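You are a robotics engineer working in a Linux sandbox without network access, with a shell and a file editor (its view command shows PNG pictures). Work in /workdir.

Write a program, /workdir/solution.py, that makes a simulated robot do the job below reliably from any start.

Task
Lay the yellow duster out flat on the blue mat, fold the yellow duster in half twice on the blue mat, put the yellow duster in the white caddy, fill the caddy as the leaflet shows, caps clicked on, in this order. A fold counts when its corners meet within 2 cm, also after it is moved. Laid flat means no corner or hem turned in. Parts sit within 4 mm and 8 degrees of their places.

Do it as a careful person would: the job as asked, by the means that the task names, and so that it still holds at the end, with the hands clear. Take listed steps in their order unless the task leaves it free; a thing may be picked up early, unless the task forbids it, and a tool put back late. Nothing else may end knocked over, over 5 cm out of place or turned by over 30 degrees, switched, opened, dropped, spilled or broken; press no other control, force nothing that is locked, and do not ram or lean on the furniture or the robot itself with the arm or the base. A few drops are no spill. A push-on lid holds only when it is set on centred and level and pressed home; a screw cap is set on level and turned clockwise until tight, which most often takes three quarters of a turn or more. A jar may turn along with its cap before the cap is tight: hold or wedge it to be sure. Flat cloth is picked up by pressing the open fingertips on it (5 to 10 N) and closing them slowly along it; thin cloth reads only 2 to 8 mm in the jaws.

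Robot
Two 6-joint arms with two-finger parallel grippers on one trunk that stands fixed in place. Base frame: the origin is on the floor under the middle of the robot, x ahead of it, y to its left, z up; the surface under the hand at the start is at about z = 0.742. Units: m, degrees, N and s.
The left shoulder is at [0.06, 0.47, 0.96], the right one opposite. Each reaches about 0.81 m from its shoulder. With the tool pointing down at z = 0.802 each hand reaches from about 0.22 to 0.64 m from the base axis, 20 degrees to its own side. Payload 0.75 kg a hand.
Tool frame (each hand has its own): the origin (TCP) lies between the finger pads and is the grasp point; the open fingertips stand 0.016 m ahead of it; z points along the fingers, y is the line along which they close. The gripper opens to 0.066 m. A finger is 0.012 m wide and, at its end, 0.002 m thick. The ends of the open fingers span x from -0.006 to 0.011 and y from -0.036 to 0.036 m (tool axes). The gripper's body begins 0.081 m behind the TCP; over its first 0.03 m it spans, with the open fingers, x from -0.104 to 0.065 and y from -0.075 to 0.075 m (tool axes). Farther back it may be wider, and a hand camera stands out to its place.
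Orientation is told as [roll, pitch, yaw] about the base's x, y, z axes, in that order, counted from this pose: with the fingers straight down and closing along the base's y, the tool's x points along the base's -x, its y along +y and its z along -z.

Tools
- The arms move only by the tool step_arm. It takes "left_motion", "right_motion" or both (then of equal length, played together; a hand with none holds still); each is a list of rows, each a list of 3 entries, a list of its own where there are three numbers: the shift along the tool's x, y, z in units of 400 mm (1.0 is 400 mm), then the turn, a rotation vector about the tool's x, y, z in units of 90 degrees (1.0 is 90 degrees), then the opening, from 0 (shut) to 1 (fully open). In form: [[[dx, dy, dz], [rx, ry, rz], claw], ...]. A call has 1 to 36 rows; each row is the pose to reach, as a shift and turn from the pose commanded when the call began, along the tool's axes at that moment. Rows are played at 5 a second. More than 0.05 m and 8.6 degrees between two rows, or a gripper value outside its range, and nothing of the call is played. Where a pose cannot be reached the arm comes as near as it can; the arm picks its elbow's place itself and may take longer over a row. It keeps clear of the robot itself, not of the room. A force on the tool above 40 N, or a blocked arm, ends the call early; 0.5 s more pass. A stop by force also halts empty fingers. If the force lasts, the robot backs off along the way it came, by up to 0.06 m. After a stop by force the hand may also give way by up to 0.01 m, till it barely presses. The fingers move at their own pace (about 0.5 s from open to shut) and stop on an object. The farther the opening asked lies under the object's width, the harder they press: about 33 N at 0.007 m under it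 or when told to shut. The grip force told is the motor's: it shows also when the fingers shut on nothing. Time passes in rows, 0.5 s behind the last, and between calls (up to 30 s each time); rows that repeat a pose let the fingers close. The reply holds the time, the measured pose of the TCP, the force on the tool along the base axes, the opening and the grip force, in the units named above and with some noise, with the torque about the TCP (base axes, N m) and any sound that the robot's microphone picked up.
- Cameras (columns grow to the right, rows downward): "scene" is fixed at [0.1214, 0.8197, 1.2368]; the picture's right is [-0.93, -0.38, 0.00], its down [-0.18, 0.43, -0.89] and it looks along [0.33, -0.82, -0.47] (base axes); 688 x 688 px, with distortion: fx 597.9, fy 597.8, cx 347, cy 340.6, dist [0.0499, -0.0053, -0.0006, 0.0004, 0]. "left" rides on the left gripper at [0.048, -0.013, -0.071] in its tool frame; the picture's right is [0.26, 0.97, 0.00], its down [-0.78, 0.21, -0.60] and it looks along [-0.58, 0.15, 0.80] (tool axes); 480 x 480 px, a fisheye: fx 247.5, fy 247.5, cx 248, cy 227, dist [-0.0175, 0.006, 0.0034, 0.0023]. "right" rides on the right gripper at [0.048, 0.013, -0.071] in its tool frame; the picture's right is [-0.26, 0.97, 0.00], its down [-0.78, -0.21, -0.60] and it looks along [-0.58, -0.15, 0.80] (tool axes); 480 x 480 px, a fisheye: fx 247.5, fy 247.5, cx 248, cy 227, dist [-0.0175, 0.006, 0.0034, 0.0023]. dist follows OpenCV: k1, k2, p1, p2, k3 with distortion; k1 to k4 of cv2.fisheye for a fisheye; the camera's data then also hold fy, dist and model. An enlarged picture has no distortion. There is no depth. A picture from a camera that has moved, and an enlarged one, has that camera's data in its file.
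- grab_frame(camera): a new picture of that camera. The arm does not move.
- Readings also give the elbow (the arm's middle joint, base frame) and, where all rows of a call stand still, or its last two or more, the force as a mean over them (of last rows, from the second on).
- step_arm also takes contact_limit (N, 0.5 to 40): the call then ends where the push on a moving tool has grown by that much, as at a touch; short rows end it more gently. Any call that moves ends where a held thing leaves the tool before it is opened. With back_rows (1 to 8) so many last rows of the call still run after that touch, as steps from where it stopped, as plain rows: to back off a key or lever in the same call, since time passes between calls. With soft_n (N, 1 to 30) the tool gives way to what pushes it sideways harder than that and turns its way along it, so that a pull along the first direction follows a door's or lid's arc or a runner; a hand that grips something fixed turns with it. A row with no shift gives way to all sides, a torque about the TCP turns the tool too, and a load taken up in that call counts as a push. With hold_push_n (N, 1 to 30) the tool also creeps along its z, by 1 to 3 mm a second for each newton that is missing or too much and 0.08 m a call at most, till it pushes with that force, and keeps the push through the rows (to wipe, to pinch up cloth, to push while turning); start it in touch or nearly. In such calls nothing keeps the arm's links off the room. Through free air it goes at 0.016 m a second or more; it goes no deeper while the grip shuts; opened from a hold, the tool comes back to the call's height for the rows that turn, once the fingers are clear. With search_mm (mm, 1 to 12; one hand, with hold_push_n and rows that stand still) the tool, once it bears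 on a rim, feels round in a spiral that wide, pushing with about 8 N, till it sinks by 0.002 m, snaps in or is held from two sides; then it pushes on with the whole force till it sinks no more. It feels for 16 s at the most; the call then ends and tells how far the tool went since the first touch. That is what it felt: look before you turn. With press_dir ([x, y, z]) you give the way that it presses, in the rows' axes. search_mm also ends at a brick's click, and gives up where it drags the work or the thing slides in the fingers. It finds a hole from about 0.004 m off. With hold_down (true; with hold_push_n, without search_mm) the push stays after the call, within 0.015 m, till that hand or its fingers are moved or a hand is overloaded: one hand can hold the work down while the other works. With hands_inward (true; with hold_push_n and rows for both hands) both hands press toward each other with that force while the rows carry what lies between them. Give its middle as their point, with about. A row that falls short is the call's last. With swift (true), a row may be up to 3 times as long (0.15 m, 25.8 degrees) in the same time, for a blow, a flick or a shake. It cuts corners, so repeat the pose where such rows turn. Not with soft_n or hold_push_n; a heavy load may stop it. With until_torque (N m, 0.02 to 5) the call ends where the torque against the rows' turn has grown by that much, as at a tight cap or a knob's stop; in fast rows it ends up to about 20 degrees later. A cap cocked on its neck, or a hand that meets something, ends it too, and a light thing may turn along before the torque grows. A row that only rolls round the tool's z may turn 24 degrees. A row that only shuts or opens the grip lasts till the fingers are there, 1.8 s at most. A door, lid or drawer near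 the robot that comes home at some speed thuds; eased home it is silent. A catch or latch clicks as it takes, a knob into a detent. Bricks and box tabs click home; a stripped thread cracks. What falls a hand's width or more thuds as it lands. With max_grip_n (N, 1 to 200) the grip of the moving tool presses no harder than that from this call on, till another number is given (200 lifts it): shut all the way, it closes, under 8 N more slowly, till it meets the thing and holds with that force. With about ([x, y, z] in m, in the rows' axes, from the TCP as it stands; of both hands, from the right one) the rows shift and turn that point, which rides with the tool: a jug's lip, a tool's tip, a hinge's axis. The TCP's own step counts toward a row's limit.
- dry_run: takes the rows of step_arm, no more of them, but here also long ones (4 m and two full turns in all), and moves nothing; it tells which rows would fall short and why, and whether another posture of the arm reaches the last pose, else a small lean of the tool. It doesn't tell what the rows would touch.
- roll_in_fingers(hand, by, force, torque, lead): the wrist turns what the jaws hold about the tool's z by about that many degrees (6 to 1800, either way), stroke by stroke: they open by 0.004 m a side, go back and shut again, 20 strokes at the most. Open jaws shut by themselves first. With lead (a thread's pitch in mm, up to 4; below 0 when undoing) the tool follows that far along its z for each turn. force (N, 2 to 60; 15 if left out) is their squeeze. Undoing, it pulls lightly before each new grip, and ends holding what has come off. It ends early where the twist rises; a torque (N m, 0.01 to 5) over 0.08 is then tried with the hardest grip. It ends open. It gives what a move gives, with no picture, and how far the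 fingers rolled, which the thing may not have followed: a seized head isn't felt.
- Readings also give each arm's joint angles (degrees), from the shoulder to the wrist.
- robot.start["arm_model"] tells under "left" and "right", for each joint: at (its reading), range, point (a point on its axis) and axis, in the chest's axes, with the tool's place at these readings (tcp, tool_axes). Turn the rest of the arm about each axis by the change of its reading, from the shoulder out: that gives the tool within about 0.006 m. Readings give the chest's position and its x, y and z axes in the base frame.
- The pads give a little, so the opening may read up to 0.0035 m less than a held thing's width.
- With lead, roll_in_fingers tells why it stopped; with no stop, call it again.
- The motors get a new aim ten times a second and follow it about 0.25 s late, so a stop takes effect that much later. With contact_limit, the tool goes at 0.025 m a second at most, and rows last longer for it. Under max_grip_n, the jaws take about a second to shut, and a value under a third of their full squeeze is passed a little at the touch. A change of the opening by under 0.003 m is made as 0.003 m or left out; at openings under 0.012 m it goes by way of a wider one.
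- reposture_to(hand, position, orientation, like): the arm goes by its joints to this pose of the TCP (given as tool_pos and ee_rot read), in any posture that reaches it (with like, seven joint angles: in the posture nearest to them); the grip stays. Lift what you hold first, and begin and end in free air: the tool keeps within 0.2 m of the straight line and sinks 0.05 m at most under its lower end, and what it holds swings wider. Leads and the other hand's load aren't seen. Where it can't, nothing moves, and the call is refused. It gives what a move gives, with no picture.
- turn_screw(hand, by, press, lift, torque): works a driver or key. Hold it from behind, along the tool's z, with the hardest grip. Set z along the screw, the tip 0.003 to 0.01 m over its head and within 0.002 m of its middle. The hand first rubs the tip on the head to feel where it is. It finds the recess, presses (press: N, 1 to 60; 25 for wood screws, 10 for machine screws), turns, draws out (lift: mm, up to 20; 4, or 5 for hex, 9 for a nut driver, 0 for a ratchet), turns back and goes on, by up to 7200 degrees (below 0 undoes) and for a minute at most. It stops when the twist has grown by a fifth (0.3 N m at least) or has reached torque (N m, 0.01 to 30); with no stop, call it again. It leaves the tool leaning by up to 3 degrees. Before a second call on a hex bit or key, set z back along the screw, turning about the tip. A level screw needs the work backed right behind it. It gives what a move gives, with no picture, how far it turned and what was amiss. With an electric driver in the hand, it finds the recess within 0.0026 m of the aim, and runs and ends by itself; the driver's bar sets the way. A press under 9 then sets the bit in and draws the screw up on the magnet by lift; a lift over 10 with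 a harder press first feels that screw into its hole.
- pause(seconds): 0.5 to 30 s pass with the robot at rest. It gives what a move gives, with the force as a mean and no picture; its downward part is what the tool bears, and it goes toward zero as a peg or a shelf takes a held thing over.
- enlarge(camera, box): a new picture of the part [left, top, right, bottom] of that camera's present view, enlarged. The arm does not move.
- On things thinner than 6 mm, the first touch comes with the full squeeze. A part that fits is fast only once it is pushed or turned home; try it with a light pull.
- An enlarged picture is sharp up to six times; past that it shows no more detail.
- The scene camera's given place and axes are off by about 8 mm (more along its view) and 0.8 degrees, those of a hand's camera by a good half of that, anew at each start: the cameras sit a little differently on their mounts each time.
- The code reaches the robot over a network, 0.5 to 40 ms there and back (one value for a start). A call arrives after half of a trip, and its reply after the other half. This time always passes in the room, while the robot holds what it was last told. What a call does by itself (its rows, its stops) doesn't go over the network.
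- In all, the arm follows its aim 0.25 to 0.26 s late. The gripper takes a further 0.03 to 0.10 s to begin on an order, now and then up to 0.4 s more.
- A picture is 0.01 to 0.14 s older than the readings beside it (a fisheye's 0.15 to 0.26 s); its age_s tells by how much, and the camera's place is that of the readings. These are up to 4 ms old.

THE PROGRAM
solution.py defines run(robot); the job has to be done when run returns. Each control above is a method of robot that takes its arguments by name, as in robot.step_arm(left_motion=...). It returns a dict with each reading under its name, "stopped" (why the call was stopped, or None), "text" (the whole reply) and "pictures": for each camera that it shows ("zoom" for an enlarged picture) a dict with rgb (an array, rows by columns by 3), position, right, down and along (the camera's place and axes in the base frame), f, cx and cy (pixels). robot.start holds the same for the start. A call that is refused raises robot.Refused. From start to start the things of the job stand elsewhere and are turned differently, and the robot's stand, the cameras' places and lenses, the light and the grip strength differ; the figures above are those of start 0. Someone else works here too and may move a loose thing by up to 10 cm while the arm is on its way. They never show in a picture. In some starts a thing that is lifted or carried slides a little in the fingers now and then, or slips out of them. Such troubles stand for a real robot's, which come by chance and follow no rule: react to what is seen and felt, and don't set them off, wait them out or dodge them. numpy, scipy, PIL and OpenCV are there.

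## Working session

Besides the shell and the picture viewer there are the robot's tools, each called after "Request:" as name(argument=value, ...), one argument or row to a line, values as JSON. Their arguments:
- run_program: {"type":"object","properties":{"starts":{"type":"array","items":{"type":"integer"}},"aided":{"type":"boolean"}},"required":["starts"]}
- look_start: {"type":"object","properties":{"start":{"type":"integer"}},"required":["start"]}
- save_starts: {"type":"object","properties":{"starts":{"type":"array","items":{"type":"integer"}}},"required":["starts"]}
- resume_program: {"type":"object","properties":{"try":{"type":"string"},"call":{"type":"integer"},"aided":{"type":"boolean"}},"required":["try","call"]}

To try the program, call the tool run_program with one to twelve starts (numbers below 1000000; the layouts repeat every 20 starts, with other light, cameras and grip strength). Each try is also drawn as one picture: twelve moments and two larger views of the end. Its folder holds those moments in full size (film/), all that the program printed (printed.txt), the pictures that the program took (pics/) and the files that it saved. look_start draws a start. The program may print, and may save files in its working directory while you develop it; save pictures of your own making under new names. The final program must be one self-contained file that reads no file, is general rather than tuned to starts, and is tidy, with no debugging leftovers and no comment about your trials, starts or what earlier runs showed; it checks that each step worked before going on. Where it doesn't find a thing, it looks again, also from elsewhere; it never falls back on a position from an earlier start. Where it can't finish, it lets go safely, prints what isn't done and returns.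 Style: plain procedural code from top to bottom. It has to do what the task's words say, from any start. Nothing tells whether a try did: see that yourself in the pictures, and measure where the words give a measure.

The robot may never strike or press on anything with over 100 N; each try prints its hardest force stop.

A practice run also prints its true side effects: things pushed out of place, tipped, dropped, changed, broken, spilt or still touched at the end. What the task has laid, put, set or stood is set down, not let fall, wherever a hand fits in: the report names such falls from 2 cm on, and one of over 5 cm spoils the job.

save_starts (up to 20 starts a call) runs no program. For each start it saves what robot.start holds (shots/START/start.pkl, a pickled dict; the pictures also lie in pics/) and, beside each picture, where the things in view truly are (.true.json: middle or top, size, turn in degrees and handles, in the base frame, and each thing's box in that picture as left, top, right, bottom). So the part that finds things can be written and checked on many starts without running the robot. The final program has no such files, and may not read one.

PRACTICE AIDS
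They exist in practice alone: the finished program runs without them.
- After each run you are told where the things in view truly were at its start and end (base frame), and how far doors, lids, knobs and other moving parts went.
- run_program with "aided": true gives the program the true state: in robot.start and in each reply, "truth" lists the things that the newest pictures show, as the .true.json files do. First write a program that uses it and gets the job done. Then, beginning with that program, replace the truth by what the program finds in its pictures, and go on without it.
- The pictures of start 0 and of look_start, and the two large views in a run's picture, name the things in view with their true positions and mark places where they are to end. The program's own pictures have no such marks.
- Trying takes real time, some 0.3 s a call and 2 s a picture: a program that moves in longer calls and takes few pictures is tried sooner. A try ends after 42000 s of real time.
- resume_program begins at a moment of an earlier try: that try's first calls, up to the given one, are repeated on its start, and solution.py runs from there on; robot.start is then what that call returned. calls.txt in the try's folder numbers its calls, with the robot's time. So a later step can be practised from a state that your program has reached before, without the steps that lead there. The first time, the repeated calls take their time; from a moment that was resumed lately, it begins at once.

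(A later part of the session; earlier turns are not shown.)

```bash
cd /workdir; cat src/k_partsee.py
```

```text
# ---------------------------------------------------------------- seeing the parts

GRAIN = 0.00025


def part_table(name):
    """Signed distance to a part's surface, by height along its axis (from -0.04) and distance from the axis."""
    if name not in S["tables"]:
        heights, radii = np.array(SHAPES[name]).T / 1000
        z, r = np.meshgrid(np.arange(-0.04, 0.16, GRAIN), np.arange(0, 0.06, GRAIN), indexing="ij")
        inside = r < np.interp(z, heights, radii, left=-1, right=-1)
        S["tables"][name] = GRAIN * np.where(inside, 0.5 - ndimage.distance_transform_edt(inside), ndimage.distance_transform_edt(~inside) - 0.5)
    return S["tables"][name]


def off_part(name, place, points):
    """Signed distance from points to a part whose place is its foot and its axis."""
    along = (points - place[0]) @ place[1]
    across = norm(points - place[0] - along[..., None] * place[1])
    beyond = np.hypot(np.maximum(0, np.abs(along - 0.06) - 0.1), np.maximum(0, across - 0.06))
    return ndimage.map_coordinates(part_table(name), [(along + 0.04) / GRAIN, across / GRAIN], order=1, mode="nearest") + beyond


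def middle_of(name, place):
    return place[0] + place[1] * PARTS[name][1] / 2


def off_outline(name, place, eye, directions):
    """By how much rays pass a part; below zero where they go through it."""
    depth, reach = directions @ (middle_of(name, place) - eye), PARTS[name][1] / 2 + 0.01
    for count in (25, 9):
        depths = depth[:, None] + np.linspace(-reach, reach, count)
        offs = off_part(name, place, eye + directions[:, None] * depths[..., None])
        depth, reach = depths[np.arange(len(depth)), offs.argmin(1)], 2 * reach / (count - 1)
    return offs.min(1)


def on_label(name, place, eye, directions):
    """Tells which rays pass a part at the height of its label, whose edges are no outline."""
    bands, lean = COLOURS[name][1:], directions @ place[1]
    height = ((eye - place[0]) @ place[1] - lean * (directions @ (eye - place[0]))) / (1.0001 - lean ** 2)
    return (len(bands) > 1) & (bands[0][1] - 6 < 1000 * height) & (1000 * height < bands[-1][0] + 6)


def colour_mask(view, colour):
    if colour not in view:
        h, s, v = hsv(view)
        view[colour] = {"teal": (h > 162) & (h < 194) & (s > 0.38) & (v > 22), "orange": (h > 20) & (h < 39.5) & (s > 0.62) & (v > 35),
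                        "red": ((h < 17) | (h > 340)) & (s > 0.36) & (v > 18), "dark": (v < 62) & (s < 0.36),
                        "plain": ((s < 0.3) & (v > 66)) | ((h > 200) & (h < 245) & (s > 0.25) & (v > 40))}[colour]
    return view[colour]


def outline_rays(view, mask):
    """Rays to the points where a mask borders on the table, the mat or the caddy."""
    contours = [c[:, 0] for c in cv2.findContours(tidy(mask).astype(np.uint8), cv2.RETR_LIST, cv2.CHAIN_APPROX_NONE)[0] if len(c) > 12]
    if not contours:
        return np.zeros((0, 3))
    points = np.vstack(contours)
    gy, gx = np.gradient(cv2.GaussianBlur(mask.astype(np.float32), (0, 0), 2))
    outward = -unit(np.c_[gx[points[:, 1], points[:, 0]], gy[points[:, 1], points[:, 0]]])
    steps = np.arange(-3, 4.1, 0.5)
    lines = points[:, None] + outward[:, None] * steps[:, None]
    profile = sample(view["rgb"].astype(np.float32), lines)
    change = profile[:, -2:].mean(1) - profile[:, :2].mean(1)
    share = np.clip(((profile - profile[:, :2].mean(1, keepdims=True)) * change[:, None]).sum(2) / (norm(change)[:, None] ** 2 + 1e-6), 0, 1)
    keep = sample(colour_mask(view, "plain").astype(np.float32), lines[:, -2:]).min(1) > 0.6
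    return rays(view, (points + outward * (steps[-1] + 0.25 - share.sum(1) * 0.5)[:, None])[keep])


def rings_of(name, place, count=24):
    """Points round a part at each step of its shape."""
    a = unit(np.cross(place[1], [0.3, 0.9, 0.1] if abs(place[1][2]) > 0.5 else UP))
    around = np.outer(np.cos(np.arange(count) * 2 * np.pi / count), a) + np.outer(np.sin(np.arange(count) * 2 * np.pi / count), np.cross(place[1], a))
    return np.array([place[0] + z / 1000 * place[1] + r / 1000 * around for z, r in SHAPES[name]])


def in_well(name, place):
    """Tells whether a part's foot is down in its well."""
    return name in WELLS and "caddy" in S and norm((place[0] - well_floor(name))[:2]) < 0.012 and place[0][2] < RIM_Z - 0.002


def drawn(view, name, place):
    """A picture of a part: 2 where it shows its colour, 1 elsewhere on it, 0 beside it."""
    sunk = 1000 * (RIM_Z - place[0][2]) if in_well(name, place) else 0
    image = np.zeros(view["rgb"].shape[:2], np.uint8)
    rings = np.round(np.clip(project(view, rings_of(name, place)), -2000, 2000)).astype(np.int32)
    heights = np.array(SHAPES[name])[:, 0]
    for i in np.argsort(-np.abs((heights[1:] + heights[:-1]) / 2000 - (view["p"] - place[0]) @ place[1])):
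        coloured = any(max(low, sunk - 3) <= heights[i] and heights[i + 1] <= high for low, high in COLOURS[name][1:])
        cv2.fillConvexPoly(image, cv2.convexHull(rings[i:i + 2].reshape(-1, 2)), 1 + coloured)
    return image


def fit_part(name, views, place, spread, gate=0.008, axes=np.eye(3)):
    """Fit a part's place to its outline. Its middle shifts along and turns about the axes, within about so much each.

    Returns the place, and the share of its coloured skin that is seen where it should be."""
    edges = []
    for view in views:
        mask = colour_mask(view, COLOURS[name][0])
        if name == "blower":
            mask = mask | (colour_mask(view, "dark") & ~grow(finger_mask(view), 4 + int(view["f"] / 60)))
        found = thin_out(outline_rays(view, mask), 1500)
        if in_well(name, place):
            at_rim = view["p"] + found * ((RIM_Z - view["p"][2]) / found[:, 2:])
            found = found[norm(at_rim[:, :2] - well_floor(name)[:2]) > WELLS[name][1] + 0.003]
        if len(found):
            offs = np.abs(off_outline(name, place, view["p"], found))
            rivals = [np.abs(off_outline(other, there, view["p"], found)) for other, there in S["parts"].items()
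                      if other != name and COLOURS[other][0] == COLOURS[name][0]]
            edges.append((view["p"], thin_out(found[offs < np.min(rivals + [np.full(len(offs), gate)], axis=0)], 160)))
    edges = [(eye, found, np.where(on_label(name, place, eye, found), -0.0007, -1)) for eye, found in edges if len(found) > 5]
    spread = np.array(spread, float)

    def placed(x):
        axis = rotvec(axes @ np.radians(x[3:] * spread[3:])) @ place[1]
        return middle_of(name, place) + axes @ (x[:3] * spread[:3]) - axis * PARTS[name][1] / 2, axis

    def errors(x, scale):
        e = np.concatenate([np.maximum(off_outline(name, placed(x), eye, found), least) for eye, found, least in edges])
        return np.r_[np.sign(e) * np.sqrt(np.log1p((e / scale) ** 2)), 2 * x]

    x = np.zeros(6)
    for scale in (gate / 2, 0.0012, 0.0005) if edges else ():
        x = least_squares(errors, x, args=(scale,), max_nfev=8, ftol=1e-3).x
    return placed(x), skin_share(name, views, placed(x))


def skin_share(name, views, place):
    """Of the part's coloured skin that is not hidden, the share that shows its colour."""
    right = wrong = 0.0
    for view in views:
        skin = ~grow(drawn(view, name, place) < 2, 2)
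        for other, there in S["parts"].items():
            if other != name and norm(middle_of(other, there) - view["p"]) < norm(middle_of(name, place) - view["p"]):
                skin &= drawn(view, other, there) == 0
        right += (skin & colour_mask(view, COLOURS[name][0])).sum() / (skin.sum() + 20)
        wrong += (skin & colour_mask(view, "plain")).sum() / (skin.sum() + 20)
    return (right + 0.01) / (right + wrong + 0.02)


def locate_parts(views, names):
    """Search the table for parts, and enter those that are found."""
    plan = PLAN[::2, ::2]
    levels = np.arange(0.006, 0.08, 0.008)
    pixels = [[project(view, np.dstack([plan, np.full(plan.shape[:2], TABLE_Z + z)])) for view in views] for z in levels]
    for name in sorted(names, key=lambda name: -PARTS[name][0] * PARTS[name][1]):
        colour, *bands = COLOURS[name]
        signs = []
        for view in views:
            taken = [drawn(view, other, place) for other, place in S["parts"].items() if other != name]
            free = ~grow(np.any(taken, axis=0), 1) if taken else True
            signs.append(((colour_mask(view, colour) - 0.7 * colour_mask(view, "plain")) * free).astype(np.float32))
        score = np.mean([sample(sign, at) for z, level in zip(levels, pixels) if any(a + 3 < 1000 * z < b - 2 for a, b in bands)
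                         for sign, at in zip(signs, level)], axis=0)
        score = cv2.GaussianBlur(score, (0, 0), 1.5)
        xy = plan[np.unravel_index(score.argmax(), score.shape)]
        place, share = fit_part(name, views, (at_height(xy, ground_at(xy)), UP), (0.005, 0.005, 0, 0, 0, 0))
        dbg('located', name, round(float(score.max()), 2), round(share, 2), off_truth(name, place))  #DBG
        if (score.max() > 0.2 and share > 0.8) or (score.max() > 0.33 and share > 0.55):
            S["parts"][name] = place
        else:
            S["parts"].pop(name, None)


def viewpoint(hand, target, distance, swing=0.0):
    """A pose from which the hand looks at a point from about so far, and from one side if it swings."""
    for tilt in np.arange(20, 56, 5):
        R = facing(bearing(hand, target) + swing * (60 - tilt) / 40, tilt)
        p = target - distance * R[:, 2]
        p = at_height(p, max(p[2], 0.9))
        if reachable(hand, p, R, 0.01):
            return p, R, JAW
    R = facing(bearing(hand, target), 10)
    return pulled_in(hand, at_height(target, max(target[2] + distance, 0.9)), R), R, JAW


def search_parts(names):
    """Look for parts where they were last, and then all over the table. Tells whether all were found."""
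    for spot in [S["last seen"][name] for name in names if name in S["last seen"]][:1] + list(S["mat"][:2] + np.array([[0.11, 0.33], [0.03, 0.05], [-0.08, 0.36], [0.2, 0.36], [0.05, -0.28], [-0.1, -0.05]])):
        hand = "left" if spot[1] > min(S["mat"][1] - 0.08, 0) else "right"
        views, box = [], box_round(spot, 0.19, 0.83)
        for swing in (-55, 55):
            travel({hand: viewpoint(hand, at_height(spot, TABLE_Z), 0.27, swing), OTHER[hand]: rest_pose(OTHER[hand])}, hold=1)
            views.append(look(hand, box))
        locate_parts(views + [look("scene", box)], [name for name in names if name not in S["parts"]])
        if all(name in S["parts"] for name in names):
            return True
    return False


# ---------------------------------------------------------------- seeing the caddy

WELLS = {"bottle": (0.0785, 0.0191), "tube": (0.030, 0.0163), "brush": (-0.015, 0.0123), "blower": (-0.071, 0.0243)}      # across, radius
WELL_ROW = 0.147                         # from the middle of the tray
TRAY_HALF = 0.102
RIM_Z, FLOOR_Z = 0.770, 0.745


def well_floor(name):
    return at_height(caddy_point([WELL_ROW, WELLS[name][0]]), FLOOR_Z)


def rim_points(wells):
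    """Points along the rims of some wells, and the directions across them, in the caddy's plan."""
    ring = direction(np.arange(0, 360, 10)).T
    return np.vstack([[WELL_ROW, WELLS[name][0]] + WELLS[name][1] * ring for name in wells]), np.tile(ring, (len(wells), 1))


def brightness(view):
    """How bright the white things are; not a number on all else."""
    grey = cv2.GaussianBlur(view["rgb"].astype(np.float32), (0, 0), 0.7).min(2) * np.float32(np.mean(S["gain"].get(view["camera"], 1)))
    return np.where(hsv(view)[1] < 0.35, grey, np.float32("nan"))


def fit_caddy(views, caddy, wells, steps):
    """Fit the caddy's place, turn and rim height to the bright rims of its wells. Returns these, and how much the rims stand out.

    Each step is a spacing, and how many times it is tried to each side in place, in turn and in height."""
    points, across = rim_points(wells)
    lines = np.array([points + o * across for o in (-0.002, 0, 0.002)])
    pivot = points.mean(0)
    images = [brightness(view) for view in views]
    best = np.r_[caddy[:2] + turn_z(caddy[2])[:2, :2] @ pivot, caddy[2:], RIM_Z][:4]
    for step, *counts in steps:
        shifts = np.stack(np.meshgrid(*[np.arange(-count, count + 1) for count in counts[:1] + counts]), -1).reshape(-1, 4)
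        tries = best + step * shifts * [1, 1, 1000, 1]
        places = np.array([np.dstack([t[:2] + (lines - pivot) @ turn_z(t[2])[:2, :2].T, np.full(lines.shape[:2], t[3])]) for t in tries])
        scores = np.zeros(len(tries))
        for view, image in zip(views, images):
            seen = sample(image, project(view, places.reshape(3 * len(tries), -1, 3))).reshape(len(tries), 3, -1)
            scores += np.nan_to_num(np.clip(seen[:, 1] - np.fmax(seen[:, 0], seen[:, 2]), -8, 30)).mean(1) / len(views)
        pick = (scores - 0.3 * ((tries[:, 3] - RIM_Z) / 0.002) ** 2).argmax()
        best = tries[pick]
    return np.r_[best[:2] - turn_z(best[2])[:2, :2] @ pivot, best[2:]], scores[pick]


def locate_caddy(views):
    """Search the table for the caddy. Returns its place and turn, or None."""
    ridges = 0
    for view in views:
        flat = sample(np.nan_to_num(brightness(view)), project(view, np.dstack([PLAN, np.full(PLAN.shape[:2], RIM_Z)])))
        ridges = ridges + np.minimum(cv2.morphologyEx(flat, cv2.MORPH_TOPHAT, disc(3)), 25)
    ridges = cv2.GaussianBlur(ridges, (0, 0), 1) - cv2.GaussianBlur(ridges, (0, 0), 5)
    walls = [(TRAY_HALF + 0.002) * side + np.outer(np.linspace(-0.1, 0.1, 30), side[::-1]) for side in direction(np.arange(0, 360, 90)).T]
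    rims, found = np.vstack([rim_points(WELLS)[0]] + walls), []
    for turn in np.arange(-30, 31, 1.0):
        stencil = np.zeros((281, 281), np.float32)
        np.add.at(stencil, tuple(np.round(rims @ turn_z(turn)[:2, :2].T / CELL + 140).astype(int).T), 1)
        score = cv2.filter2D(ridges, -1, stencil, borderType=cv2.BORDER_CONSTANT)
        found.append((score.max(), *PLAN[np.unravel_index(score.argmax(), score.shape)], turn))
    dbg('caddy', (max(found)[1:] - np.r_[S['mat'] + [-.047, -.335, 0]]).round(4), round(max(found)[0] / np.median([f[0] for f in found]), 2))  #DBG
    return np.array(max(found)[1:]) if max(found)[0] > 2.5 * np.median([guess[0] for guess in found]) else None


def shift_caddy(caddy):
    """Enter a new place of the caddy. What stands in it goes along."""
    for name in S["stowed"]:
        foot, axis = S["parts"][name]
        S["parts"][name] = at_height(caddy, 0) + turn_z(caddy[2] - S["caddy"][2]) @ (foot - at_height(S["caddy"], 0)), axis
    S["caddy"] = caddy[:3]


def find_caddy():
    """Look for the caddy to the right of the mat."""
    spot = S["caddy"][:2] if "caddy" in S else S["mat"][:2] - [0, MAT_HALF[1] + 0.12]
    for shift in ([0, 0], [0.1, 0], [0, -0.1], [-0.05, 0.15]):
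        views = []
        for swing in (-25, 25):
            travel({"right": viewpoint("right", at_height(spot + shift, RIM_Z), 0.27, swing), "left": rest_pose("left")}, hold=1)
            views.append(look("right", box_round(spot + shift, 0.22, RIM_Z)))
        caddy = locate_caddy(views)
        if caddy is not None:
            return shift_caddy(caddy)
    raise GiveUp("the caddy was not found")
```

```bash
cd /workdir; cat src/l_partdo.py
```

```text
# ---------------------------------------------------------------- handling the parts

# The usual and the greatest height of the grip on each part, and its force.
HOLD = {"bottle": (0.056, 0.066, 24), "tube": (0.054, 0.066, 24), "brush": (0.042, 0.048, 24), "blower": (0.050, 0.056, 15),
        "bottle cap": (0.019, 0.019, 15), "tube cap": (0.0115, 0.0115, 15)}
CAP_ON = {"bottle cap": ("bottle", 0.075), "tube cap": ("tube", 0.072)}      # what a cap goes on, and how high its rim then sits
WELL_DEPTH = RIM_Z - FLOOR_Z


def clearance(balls, without=()):
    """The least distance from some balls to the parts, the caddy and what is fixed."""
    local = (balls[:, :2] - S["caddy"][:2]) @ turn_z(S["caddy"][2])[:2, :2]
    beside = np.maximum(np.abs(local - [0.035, 0]) - [0.141, 0.106], 0)
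    gaps = [gap(balls, fixed_balls())] + [(off_part(name, place, balls[:, :3]) - balls[:, 3]).min()
                                          for name, place in S["parts"].items() if name not in without]
    return min(gaps + [(norm(np.c_[beside, np.maximum(balls[:, 2] - RIM_Z, 0)]) - balls[:, 3]).min()])


def above_table(goal):
    body = hand_balls(*goal)
    return (body[:, 2] - body[:, 3])[body[:, 3] > 0.022].min() > TABLE_Z + 0.003


def loose_opening(name, play=0.018):
    return min(JAW, 2 * PARTS[name][0] + play)


def grip_pose(name, place, grip):
    """The open hand round a part. A grip is a heading, a lean from the part's axis, and how far toward the fingertips the axis runs."""
    heading, tilt, ahead = grip
    R = rotvec(unit(np.cross(UP, place[1])) * np.arccos(np.clip(place[1][2], -1, 1))) @ facing(heading, tilt)
    return place[0] + HOLD[name][int(ahead > 0.01)] * place[1] - R @ [0.002, 0, ahead], R, loose_opening(name)


def backed(goal, by, up=0.0):
    return goal[0] - by * goal[1][:, 2] + up * UP, goal[1], goal[2]


def hover_over(name, goal):
    """Drawn back from a grip so far that the fingertips are above the part."""
    return backed(goal, 0.03, max(0.015, PARTS[name][1] - HOLD[name][0] + 0.024 - 0.03 * -goal[1][2, 2]))


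def grip_cost(hand, name, place, grip, play=0.018):
    """How awkward a grip on a part in some place is, or None if it cannot be had."""
    goal = grip_pose(name, place, grip)[:2] + (loose_opening(name, play),)
    way = [goal, backed(goal, 0.012, 0.015), hover_over(name, goal), raised(goal, 0.04)]
    if not all(reachable(hand, *point[:2], -0.004) for point in way):
        return None
    clear = min(clearance(fine_balls(*point), [name, CAP_ON.get(name, [None])[0] if place[0][2] > RIM_Z else None]) for point in way)
    if clear < 0.003 or not above_table(goal):
        return None
    strain = (not reachable(hand, *goal[:2], 0.015)) + 4 * (not reachable(hand, *goal[:2], 0.002))
    return 2 * max(0, 1 - clear / 0.016) ** 2 + 0.5 * strain + (wrap(grip[0] - bearing(hand, place[0])) / 80) ** 2


def best_heading(hand, name, place, tilt, ahead, play=0.018, swings=(0, -15, 15, -30, 30, -45, 45, -60, 60, -80, 80)):
    """The cheapest grip with a given lean, as (cost, grip), or None."""
    best = None
    for swing in swings:
        if best is not None and best[0] <= (swing / 80) ** 2:
            break
        grip = (bearing(hand, place[0]) + swing, tilt, ahead)
        cost = grip_cost(hand, name, place, grip, play)
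        if cost is not None and (best is None or cost < best[0]):
            best = cost, grip
    return best


def plan_move(hand, name, targets, play=0.018):
    """How a hand can take a part to one of some places: (cost, grip to take it, place, grip there), or None."""
    best = None
    kinds = [(((tilt - 25) / 30) ** 2 + 100 * (ahead - 0.002), tilt, ahead)
             for tilt in np.arange(5, 66, 5) for ahead in ((0.009,) if name in CAP_ON else (0.002, 0.011))]
    for cost, tilt, ahead in sorted(kinds):
        taking = None if best is not None and best[0] < cost else best_heading(hand, name, S["parts"][name], tilt, ahead)
        for target in targets if taking else []:
            putting = best_heading(hand, name, target, tilt, ahead, play, *([(0, -25, 25)] if len(targets) > 1 else []))
            if putting:
                if best is None or cost + taking[0] + putting[0] < best[0]:
                    best = cost + taking[0] + putting[0], taking[1], target, putting[1]
                break
    return best


def part_box(name, place, margin=0.012):
    """Points round a part, with a margin."""
    ends = [place[0], place[0] + PARTS[name][1] * place[1]]
    return np.array([end + (PARTS[name][0] + margin) * step for end in ends for step in np.vstack([np.eye(3), -np.eye(3)])])


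def refit(name, views, place, spread, axes=np.eye(3), least=0.75):
    """Fit a part in two rounds. Returns its place, or None if it is not about there."""
    for gate, scale in ((0.012, 1.0), (0.004, 0.5)):
        place, share = fit_part(name, views, place, scale * np.array(spread), gate, axes)
    dbg('refit', name, len(views), round(share, 2), off_truth(name, place))  #DBG
    return place if share > least else None


def check_part(hand, name):
    """Measure a standing part anew from close by. Tells whether it is still about there."""
    place = refit(name, [look(hand, part_box(name, S["parts"][name], 0.02))], S["parts"][name], (0.006, 0.006, 0.0003, 0, 0, 0))
    if place is None:
        forget(name)
    else:
        S["parts"][name] = place
    return place is not None


def forget(name):
    S["last seen"][name] = S["parts"].pop(name)[0][:2]


def holds_part(hand, name):
    thinnest = 0.012 if name == "brush" else 1.5 * PARTS[name][0]
    return thinnest < width(hand) < 2 * PARTS[name][0] + 0.004


def take_part(hand, name, grip):
    """Look at a part from close by, and grip it. Returns its place in the tool's frame, or None."""
    travel({hand: hover_over(name, grip_pose(name, S["parts"][name], grip)), OTHER[hand]: rest_pose(OTHER[hand])}, hold=1)
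    if not check_part(hand, name):
        return None
    place = S["parts"][name]
    goal = grip_pose(name, place, grip)
    stopped = move({hand: [hover_over(name, goal), backed(goal, 0.012, 0.015), raised(goal, 0.003 if name in CAP_ON else 0)]}, step=0.02)
    if not stopped:
        settle([hand], 0.001, 2, 0 if name in CAP_ON else 0.002)
        if name in CAP_ON:
            move({hand: goal})
        set_jaws({hand: 0.0}, hold=1, max_grip_n=HOLD[name][2])
    dbg('gripped', name, np.round(grip, 3), width(hand), S['reply'][hand + '_grip_force'], (miss(hand) * 1000).round(1))  #DBG
    if stopped or not holds_part(hand, name):
        release(hand, name)
        forget(name)
        return None
    forget(name)
    p, R = pose(hand)
    return R.T @ (place[0] - p) * [1, 0, 1], unit(R.T @ place[1] * [1, 0, 1])


def release(hand, name, play=0.018):
    """Open the fingers slowly, and draw them back from a part."""
    S["aim"][hand] = (*S["aim"][hand][:2], width(hand))
    set_jaws({hand: max(width(hand) + 0.004, loose_opening(name, play))}, rows=2)
    move({hand: [backed(S["aim"][hand], 0.012, 0.015), hover_over(name, S["aim"][hand])]}, step=0.02, hold=1)


def held_place(held, tool):
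    return tool[0] + tool[1] @ held[0], tool[1] @ held[1]


def pose_for(held, place, R):
    """The pose, with axes near R, in which a held part has some place."""
    axis = R @ held[1]
    R = rotvec(unit(np.cross(axis, place[1])) * np.arccos(np.clip(axis @ place[1], -1, 1))) @ R
    return place[0] - R @ held[0], R, 0.0


def low_way(hand, name, held, goal):
    """Waypoints that take a held part to a pose, as low as clears everything, so that it comes to no harm if it slips."""
    start, ways = S["aim"][hand], []
    turns = [end[0][:2] + radius * direction(a) for end in (start, goal) for radius in (0.07, 0.13) for a in range(0, 360, 45)]
    for height in (0.014, 0.045, 0.07, 0.1, 0.135):
        first, last = [raised(end, max(0.0, TABLE_Z + height - held_place(held, end)[0][2])) for end in (start, goal)]
        for xy in [(first[0][:2] + last[0][:2]) / 2] + turns:
            legs = norm(xy - first[0][:2]), norm(xy - last[0][:2])
            turn = blend(first, last, legs[0] / (sum(legs) + 1e-6))
            turn = at_height(xy, turn[0][2] + TABLE_Z + height - held_place(held, turn)[0][2]), *turn[1:]
            climb = max(0.0, last[0][2] - turn[0][2])
            ways.append((height + 0.2 * sum(legs) + 2 * climb * legs[1], [first, turn, raised(turn, climb), last]))

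    def room(tool):
        skin = rings_of(name, held_place(held, tool), 8).reshape(-1, 3)
        return clearance(np.vstack([np.c_[skin, np.zeros(len(skin))], fine_balls(*tool[:2], width(hand))]))

    least = min(room(start), room(goal)) - 0.001
    for _, way in sorted(ways, key=lambda way: way[0]):
        passed = [blend(a, b, t) for a, b in zip(way, way[1:]) for t in np.linspace(1, 0, int(norm(a[0] - b[0]) / 0.015) + 2)]
        if all(reachable(hand, *tool[:2], -0.004) and room(tool) > min(0.012, least + 0.15 * min(norm(tool[0] - start[0]), norm(tool[0] - goal[0])))
               for tool in passed):
            dbg('carry', [(held_place(held, w)[0] - [0, 0, TABLE_Z]).round(3).tolist() for w in way])  #DBG
            return way + [goal]
    dbg('carry high')  #DBG
    return [first] + glide(hand, first, last) + [goal]


def carry_part(hand, name, held, goal):
    """Take a held part to a pose. Tells whether it is still held; if not, notes where it was lost."""
    for attempt in range(3):
        if not holds_part(hand, name):
            break
        stopped = move({hand: low_way(hand, name, held, goal)}, step=0.025, hold=1)
        S["last seen"][name] = held_place(held, pose(hand))[0][:2]
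        if not stopped:
            return holds_part(hand, name)
    return False


def measure_held(hand, name, held, views, doubt=1.0):
    """How a part sits in the fingers now, or None if it is not there. It may have swivelled between them."""
    p, R = views[0]["tool"]
    spread = doubt * np.array([0.005, 0.001 * len(views), 0.005, 1, 2 if name in CAP_ON else 6, 1])
    for swivel in (0, 15, -15, 30, -30, 45, -45, 60, -60) if holds_part(hand, name) else ():
        place = refit(name, views, held_place(held, (p, R @ rotvec([0, np.radians(swivel), 0]))), spread, R, 0.9 if swivel else 0.75)
        if place is not None:
            dbg('held', name, swivel, ((R.T @ (place[0] - p) - held[0]) * 1000).round(1).tolist(), np.degrees(R.T @ place[1] - held[1]).round(1).tolist(), width(hand))  #DBG
            return R.T @ (place[0] - p), R.T @ place[1]
    return None


def free_spots(name, near):
    """Places on the mat that are away from the other parts, the nearest to a point first."""
    others = [place[0][:2] for other, place in S["parts"].items() if other != name] + [np.zeros(2)]
    spots = [S["mat"][:2] + [x, y] for x in np.arange(-0.17, 0.16, 0.035) for y in np.arange(-0.17, 0.18, 0.035)]
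    return [(at_height(xy, MAT_Z), UP) for xy in sorted(spots, key=lambda xy: norm(xy - near[:2])) if norm(others - xy).min() > 0.09]


def spots_beside_mat(name, views, avoid):
    """Bare places on the table to the left of the mat that are away from the other parts and from a point."""
    others = [place[0][:2] for other, place in S["parts"].items() if other != name]
    spots = [S["mat"][:2] + [x, MAT_HALF[1] + y] for y in np.arange(0.07, 0.2, 0.02) for x in np.arange(-0.05, 0.26, 0.02)]
    room = [min(norm(np.array(others + [np.zeros(2)]) - xy).min(), norm(avoid - xy) - 0.07, 0.1) for xy in spots]
    bare = [max(sample(colour_mask(view, "plain").astype(np.float32), project(view, box_round(xy, 0.03, TABLE_Z))[None]).mean() for view in views) for xy in spots]
    return [(at_height(spots[i], TABLE_Z), UP) for i in np.argsort(np.negative(room), kind="stable") if room[i] > 0.055 and bare[i] > 0.9]


def clear_mat(views, avoid):
    """Stand aside what is on the mat."""
    for name in SHAPES:
        for attempt in range(3):
            if name in S["parts"] and not on_mat(S["parts"][name][0][:2], 0.01):
                break
            if name in S["parts"] or search_parts([name]):
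                plan = plan_move("left", name, spots_beside_mat(name, views, avoid)[:25])
                dbg('clear', name, plan and (round(plan[0], 2), np.round(plan[1], 3), plan[2][0].round(3)))  #DBG
                if plan and on_mat(S["parts"][name][0][:2], 0.01):
                    set_down("left", name, plan)


def lower(hand, goal, step=0.004):
    """Go down to a pose, and once more by what friction has held the hand back."""
    stopped = move({hand: goal}, step=step)
    if not stopped and miss(hand)[2] < -0.003:
        settle([hand], tries=1)


def fits(hand, name, goal):
    """Tells whether a hand that holds a part can take a pose."""
    balls = fine_balls(*goal[:2], loose_opening(name, 0.004))
    return reachable(hand, *goal[:2], -0.004) and above_table(goal) and clearance(balls, CAP_ON.get(name, ())) > 0.002


def stand(hand, name, held, choices):
    """Stand a held part in the first that will do of some places, each with tool axes, or of the free ones. Tells whether it stands."""
    for attempt in range(3):
        here, R = held_place(held, pose(hand))[0], pose_for(held, (UP, UP), pose(hand)[1])[1]
        spare = [(place, turn_z(bearing(hand, place[0]) + swing - yaw_of(R)) @ R) for place in free_spots(name, here) for swing in (0, 40, -40)]
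        target, R = next(((place, R) for place, R in choices + spare if fits(hand, name, pose_for(held, place, R))), spare[0])
        if not carry_part(hand, name, held, raised(pose_for(held, target, R), 0.012)):
            continue
        held = measure_held(hand, name, held, [look(hand, part_box(name, held_place(held, pose(hand)), 0.025))]) or held
        goal = pose_for(held, target, R)
        if attempt == 2 or fits(hand, name, goal):
            move({hand: raised(goal, 0.012)}, step=0.01)
            lower(hand, raised(goal, -0.002))
            dbg('stood', (miss(hand) * 1000).round(1))  #DBG
            S["parts"][name] = target
            break
    release(hand, name)
    return name in S["parts"] and check_part(hand, name)


def set_down(hand, name, plan):
    """Take a part and stand it somewhere else. Tells whether it stands there."""
    _, taking, target, putting = plan
    held = take_part(hand, name, taking)
    return held is not None and stand(hand, name, held, [(target, grip_pose(name, target, putting)[1])])


def place_in_caddy(name):
    if name in CAP_ON:
        foot, axis = S["parts"][CAP_ON[name][0]]
        return foot + CAP_ON[name][1] * axis, axis
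    return well_floor(name), UP


def side_pose(target):
    """A pose from which the left hand sees a point beside the right one, across that one's own view."""
    heading = bearing("left", target)
    for distance in np.arange(0.17, 0.6, 0.02):
        R = facing(heading, 45)
        p = target - distance * at_height(direction(heading), -0.4)
        if reachable("left", p, R, 0.01) and arms_gap((p, R, JAW), S["aim"]["right"]) > 0.05 and clearance(hand_balls(p, R, JAW)) > 0.02:
            return p, R, JAW
    return rest_pose("left")


def well_in_view(name, view):
    """The place of a well's floor as a picture shows it, or None. The right hand's pictures keep track of the caddy."""
    caddy, score = fit_caddy([view], S["caddy"], WELLS, [(0.002, 6, 0, 0), (0.001, 2, 2, 1), (0.0005, 2, 1, 1)])
    foot = at_height(caddy[:2] + turn_z(caddy[2])[:2, :2] @ [WELL_ROW, WELLS[name][0]], caddy[3] - WELL_DEPTH)
    dbg('well', name, view['camera'], round(score, 1), ((foot - well_floor(name)) * 1000).round(1).tolist())  #DBG
    if score > 2.5 and view["camera"] == "right":
        shift_caddy(caddy)
    return (foot, UP) if score > 2.5 else None


def sight(name, held, doubt):
    """Look at the part in the right hand, and at what it goes into or onto, with both hands' cameras.

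    Returns how it is held and the place it has to go to; each is None if it is not seen."""
    place = held_place(held, pose("right"))
    below, height = CAP_ON.get(name, (None, 0))
    box = np.vstack([part_box(name, place), part_box(below, S["parts"][below]) if below else box_round(well_floor(name), 0.045, RIM_Z)])
    views = [look(hand, box) for hand in ("right", "left")]
    if below:
        S["parts"][name] = place
        found = [refit(below, [view], S["parts"][below], (0.004, 0.004, 0.0015, 0.7, 0.7, 0)) for view in views]
        S["parts"][below] = (at_height(found[0][0] + height * found[0][1], FLOOR_Z), UP) if found[0] else S["parts"][below]
        del S["parts"][name]
    else:
        found = [well_in_view(name, view) for view in views]
    targets = [there and (there[0] + height * there[1], UP) for there in found]
    if all(targets):
        S["side shift"] = targets[0][0] - targets[1][0]
    views[1]["p"] = views[1]["p"] + S["side shift"]
    return measure_held("right", name, held, views, doubt), targets[0]


def way_in(name, held, R):
    """Steps into a part's place, each a shift from there and an axis.

    A part dips one edge of its foot past the rim, moves up to the wall on that side, and straightens as it goes down."""
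    mouth = PARTS[CAP_ON[name][0]][1] - CAP_ON[name][1] if name in CAP_ON else WELL_DEPTH
    if name == "bottle cap":
        return [((mouth + 0.006) * UP, UP), (-0.001 * UP, UP)]
    for lean, side in ((18, -1), (18, 1), (13, -1), (13, 1), (8, -1), (8, 1), (0, 1)):
        slant = side * np.tan(np.radians(lean)) * at_height(direction(yaw_of(R)), 0)
        way = [(aside * (-slant if name in CAP_ON else slant) + (mouth + height) * UP, unit(UP + share * slant))
               for aside, height, share in ((-0.007, PARTS[name][0] * norm(slant) + 0.005, 1), (-0.007, -0.001, 1), (0.006, -0.002, 1),
                                            (0.005, -0.006, 0.5), (0.002, -0.011, 0))]
        if all(fits("right", name, step_pose(held, place_in_caddy(name), step, R)) for step in way):
            break
    dbg('way in', lean, side)  #DBG
    return way


def step_pose(held, target, step, R):
    return pose_for(held, (target[0] + step[0], step[1]), R)


def line_up(name, held, R):
    """Bring the held part to the start of its way in. Returns how it is held, its place or None, and the way."""
    for attempt in range(3):
        now, target = sight(name, held, 0.5 if attempt else 1.0)
        held = now or held
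        way = way_in(name, held, R)
        if now is None or target is None or not fits("right", name, pose_for(held, target, R)):
            return held, None, way
        off = held_place(held, pose("right"))[0] - target[0] - way[0][0]
        dbg('line', (off * 1000).round(1).tolist(), 'truly', true_off(name))  #DBG
        if norm(off[:2]) < 0.0018 and abs(off[2]) < 0.004:
            break
        goal = step_pose(held, target, way[0], R)
        if abs(off[2]) > 0.004 or attempt == 0:
            move({"right": [raised(goal, max(0, off[2])), goal]}, step=0.005, turn=4)
        S["aim"]["right"] = goal
        settle(["right"], 0.0008, 3, 0.002)
    return held, target, way


def enter(name, held, target, way, R):
    """Follow the way in, and go down to the floor of the well. Tells whether nothing held the hand up."""
    for steps in filter(len, (way[1:3], way[3:])):
        stopped = move({"right": [step_pose(held, target, step, R) for step in steps]}, step=0.003, turn=3)
        dbg('entered', (miss('right') * 1000).round(1), S['reply']['right_force'], true_off(name))  #DBG
    if stopped or miss("right")[2] < -0.0058:
        return False
    if name in WELLS:
        target = well_in_view(name, look("right", box_round(well_floor(name), 0.08, RIM_Z))) or target
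        lower("right", raised(pose_for(held, target, R), -0.001), 0.006)
        dbg('bottomed', (miss('right') * 1000).round(1), true_off(name))  #DBG
    return miss("right")[2] > -0.009 and holds_part("right", name)


def seen_in_place(name):
    views = [look(hand, part_box(name, S["parts"][name], 0.02)) for hand in HANDS]
    views[0]["p"] = views[0]["p"] + S["side shift"]
    return refit(name, views, S["parts"][name], (0.002, 0.002, 0.0005, 0.5, 0.5, 0), least=0.65) is not None


def bring(name, plan):
    """Take a part to its place in the caddy; if that fails, stand it back on the mat. Tells whether it is seen in its place."""
    _, taking, target, putting = plan
    held, R = take_part("right", name, taking), grip_pose(name, target, putting)[1]
    if held is None:
        return False
    for attempt in range(3):
        start = step_pose(held, place_in_caddy(name), way_in(name, held, R)[0], R)
        if not fits("right", name, start) or not carry_part("right", name, held, raised(start, 0.011)):
            break
        travel({"left": side_pose(held_place(held, start)[0])}, hold=1)
        held, target, way = line_up(name, held, R)
        if target is None:
            break
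        if enter(name, held, target, way, R):
            S["parts"][name] = place_in_caddy(name)
            release("right", name, 0.012)
            if not seen_in_place(name):
                forget(name)
            return name in S["parts"]
        move({"right": raised(step_pose(held, target, (way[0][0], UP), R), 0.011)}, step=0.01)
    dbg('BACK')  #DBG
    travel({"left": rest_pose("left")})
    stand("right", name, held, [])
    find_caddy()
    return False


def press_cap(name, clicks):
    """Push a cap home with the shut fingertips. Tells whether a click has been heard since there were so many."""
    for attempt in range(2):
        if S["clicks"] > clicks:
            break
        top = S["parts"][name][0] + (PARTS[name][1] + 0.002) * UP
        heading = bearing("right", top)
        R = facing(heading, least_tilt("right", [top, top + 0.04 * UP], heading, 60, 0.008, 7.5) or 45)
        goal = top - R @ [0.0065, 0, 0.016], R, 0.0
        move({"right": [raised(goal, 0.04), raised(goal, 0.006)]}, step=0.015)
        settle(["right"], 0.001, 3, 0.002)
        for force in (10, 18, 26, 33, 40, 46, 51, 55):
            stopped = move({"right": pressed("right", goal, force)}, step=0.004)
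            dbg('pushed', force, ((goal[0] - pose('right')[0]) * 1000).round(1), S['reply']['right_force'], S['clicks'] - clicks)  #DBG
            if stopped or S["clicks"] > clicks or norm(S["reply"]["right_force"]) > 36 or (goal[0] - pose("right")[0])[2] > 0.01:
                break
        move({"right": goal}, step=0.01)
        move({"right": backed((*goal[:2], JAW), 0.03, 0.02)}, step=0.02, hold=1)
        dbg('capped', S['clicks'] - clicks, true_off(name), true_off(CAP_ON[name][0]))  #DBG
    return S["clicks"] > clicks


def hand_over(name):
    """Let the left hand stand a part where the right one reaches it, or first whatever is in its way."""
    shoulder, there = S["shoulder"]["right"][:2], S["parts"][name][0]
    reach = np.clip(norm(caddy_point([WELL_ROW, 0.08]) - shoulder), 0.56, 0.66)
    near = [other for other, place in S["parts"].items() if other not in S["stowed"] and norm(place[0] - there) < 0.15]
    for other in sorted(near, key=lambda other: norm(S["parts"][other][0] - there)):
        spots = [place for place in free_spots(other, S["parts"][other][0]) if abs(norm(place[0][:2] - shoulder) - reach) < 0.05]
        plan = plan_move("left", other, spots) if other == name or ground_at(S["parts"][other][0]) < MAT_Z else None
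        dbg('plan left', other, plan and (round(plan[0], 2), np.round(plan[1], 3), plan[2][0].round(3)))  #DBG
        if plan:
            set_down("left", other, plan)
            return
    forget(name)


def stow(name):
    """Put one part in its place in the caddy. Tells whether it is there."""
    for attempt in range(8):
        missing = [other for other in SHAPES if other not in S["parts"] and (other == name or attempt == 1)]
        if missing and not search_parts(missing) and name not in S["parts"]:
            return False
        plan, clicks = plan_move("right", name, [place_in_caddy(name)], 0.012), S["clicks"]
        dbg('plan right', name, plan and (round(plan[0], 2), np.round(plan[1], 3), np.round(plan[3], 3)))  #DBG
        if plan is None:
            hand_over(name)
        elif bring(name, plan) and (name in WELLS or press_cap(name, clicks)):
            return True
    return False


def fill_caddy():
    """Stand the parts in their wells and put the caps on, in the leaflet's order."""
    for name in SHAPES:
        if not stow(name):
            raise GiveUp("the %s is not in its place" % name)
        S["stowed"].add(name)
        checkpoint(name.replace(' ', ''))  #DBG
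```

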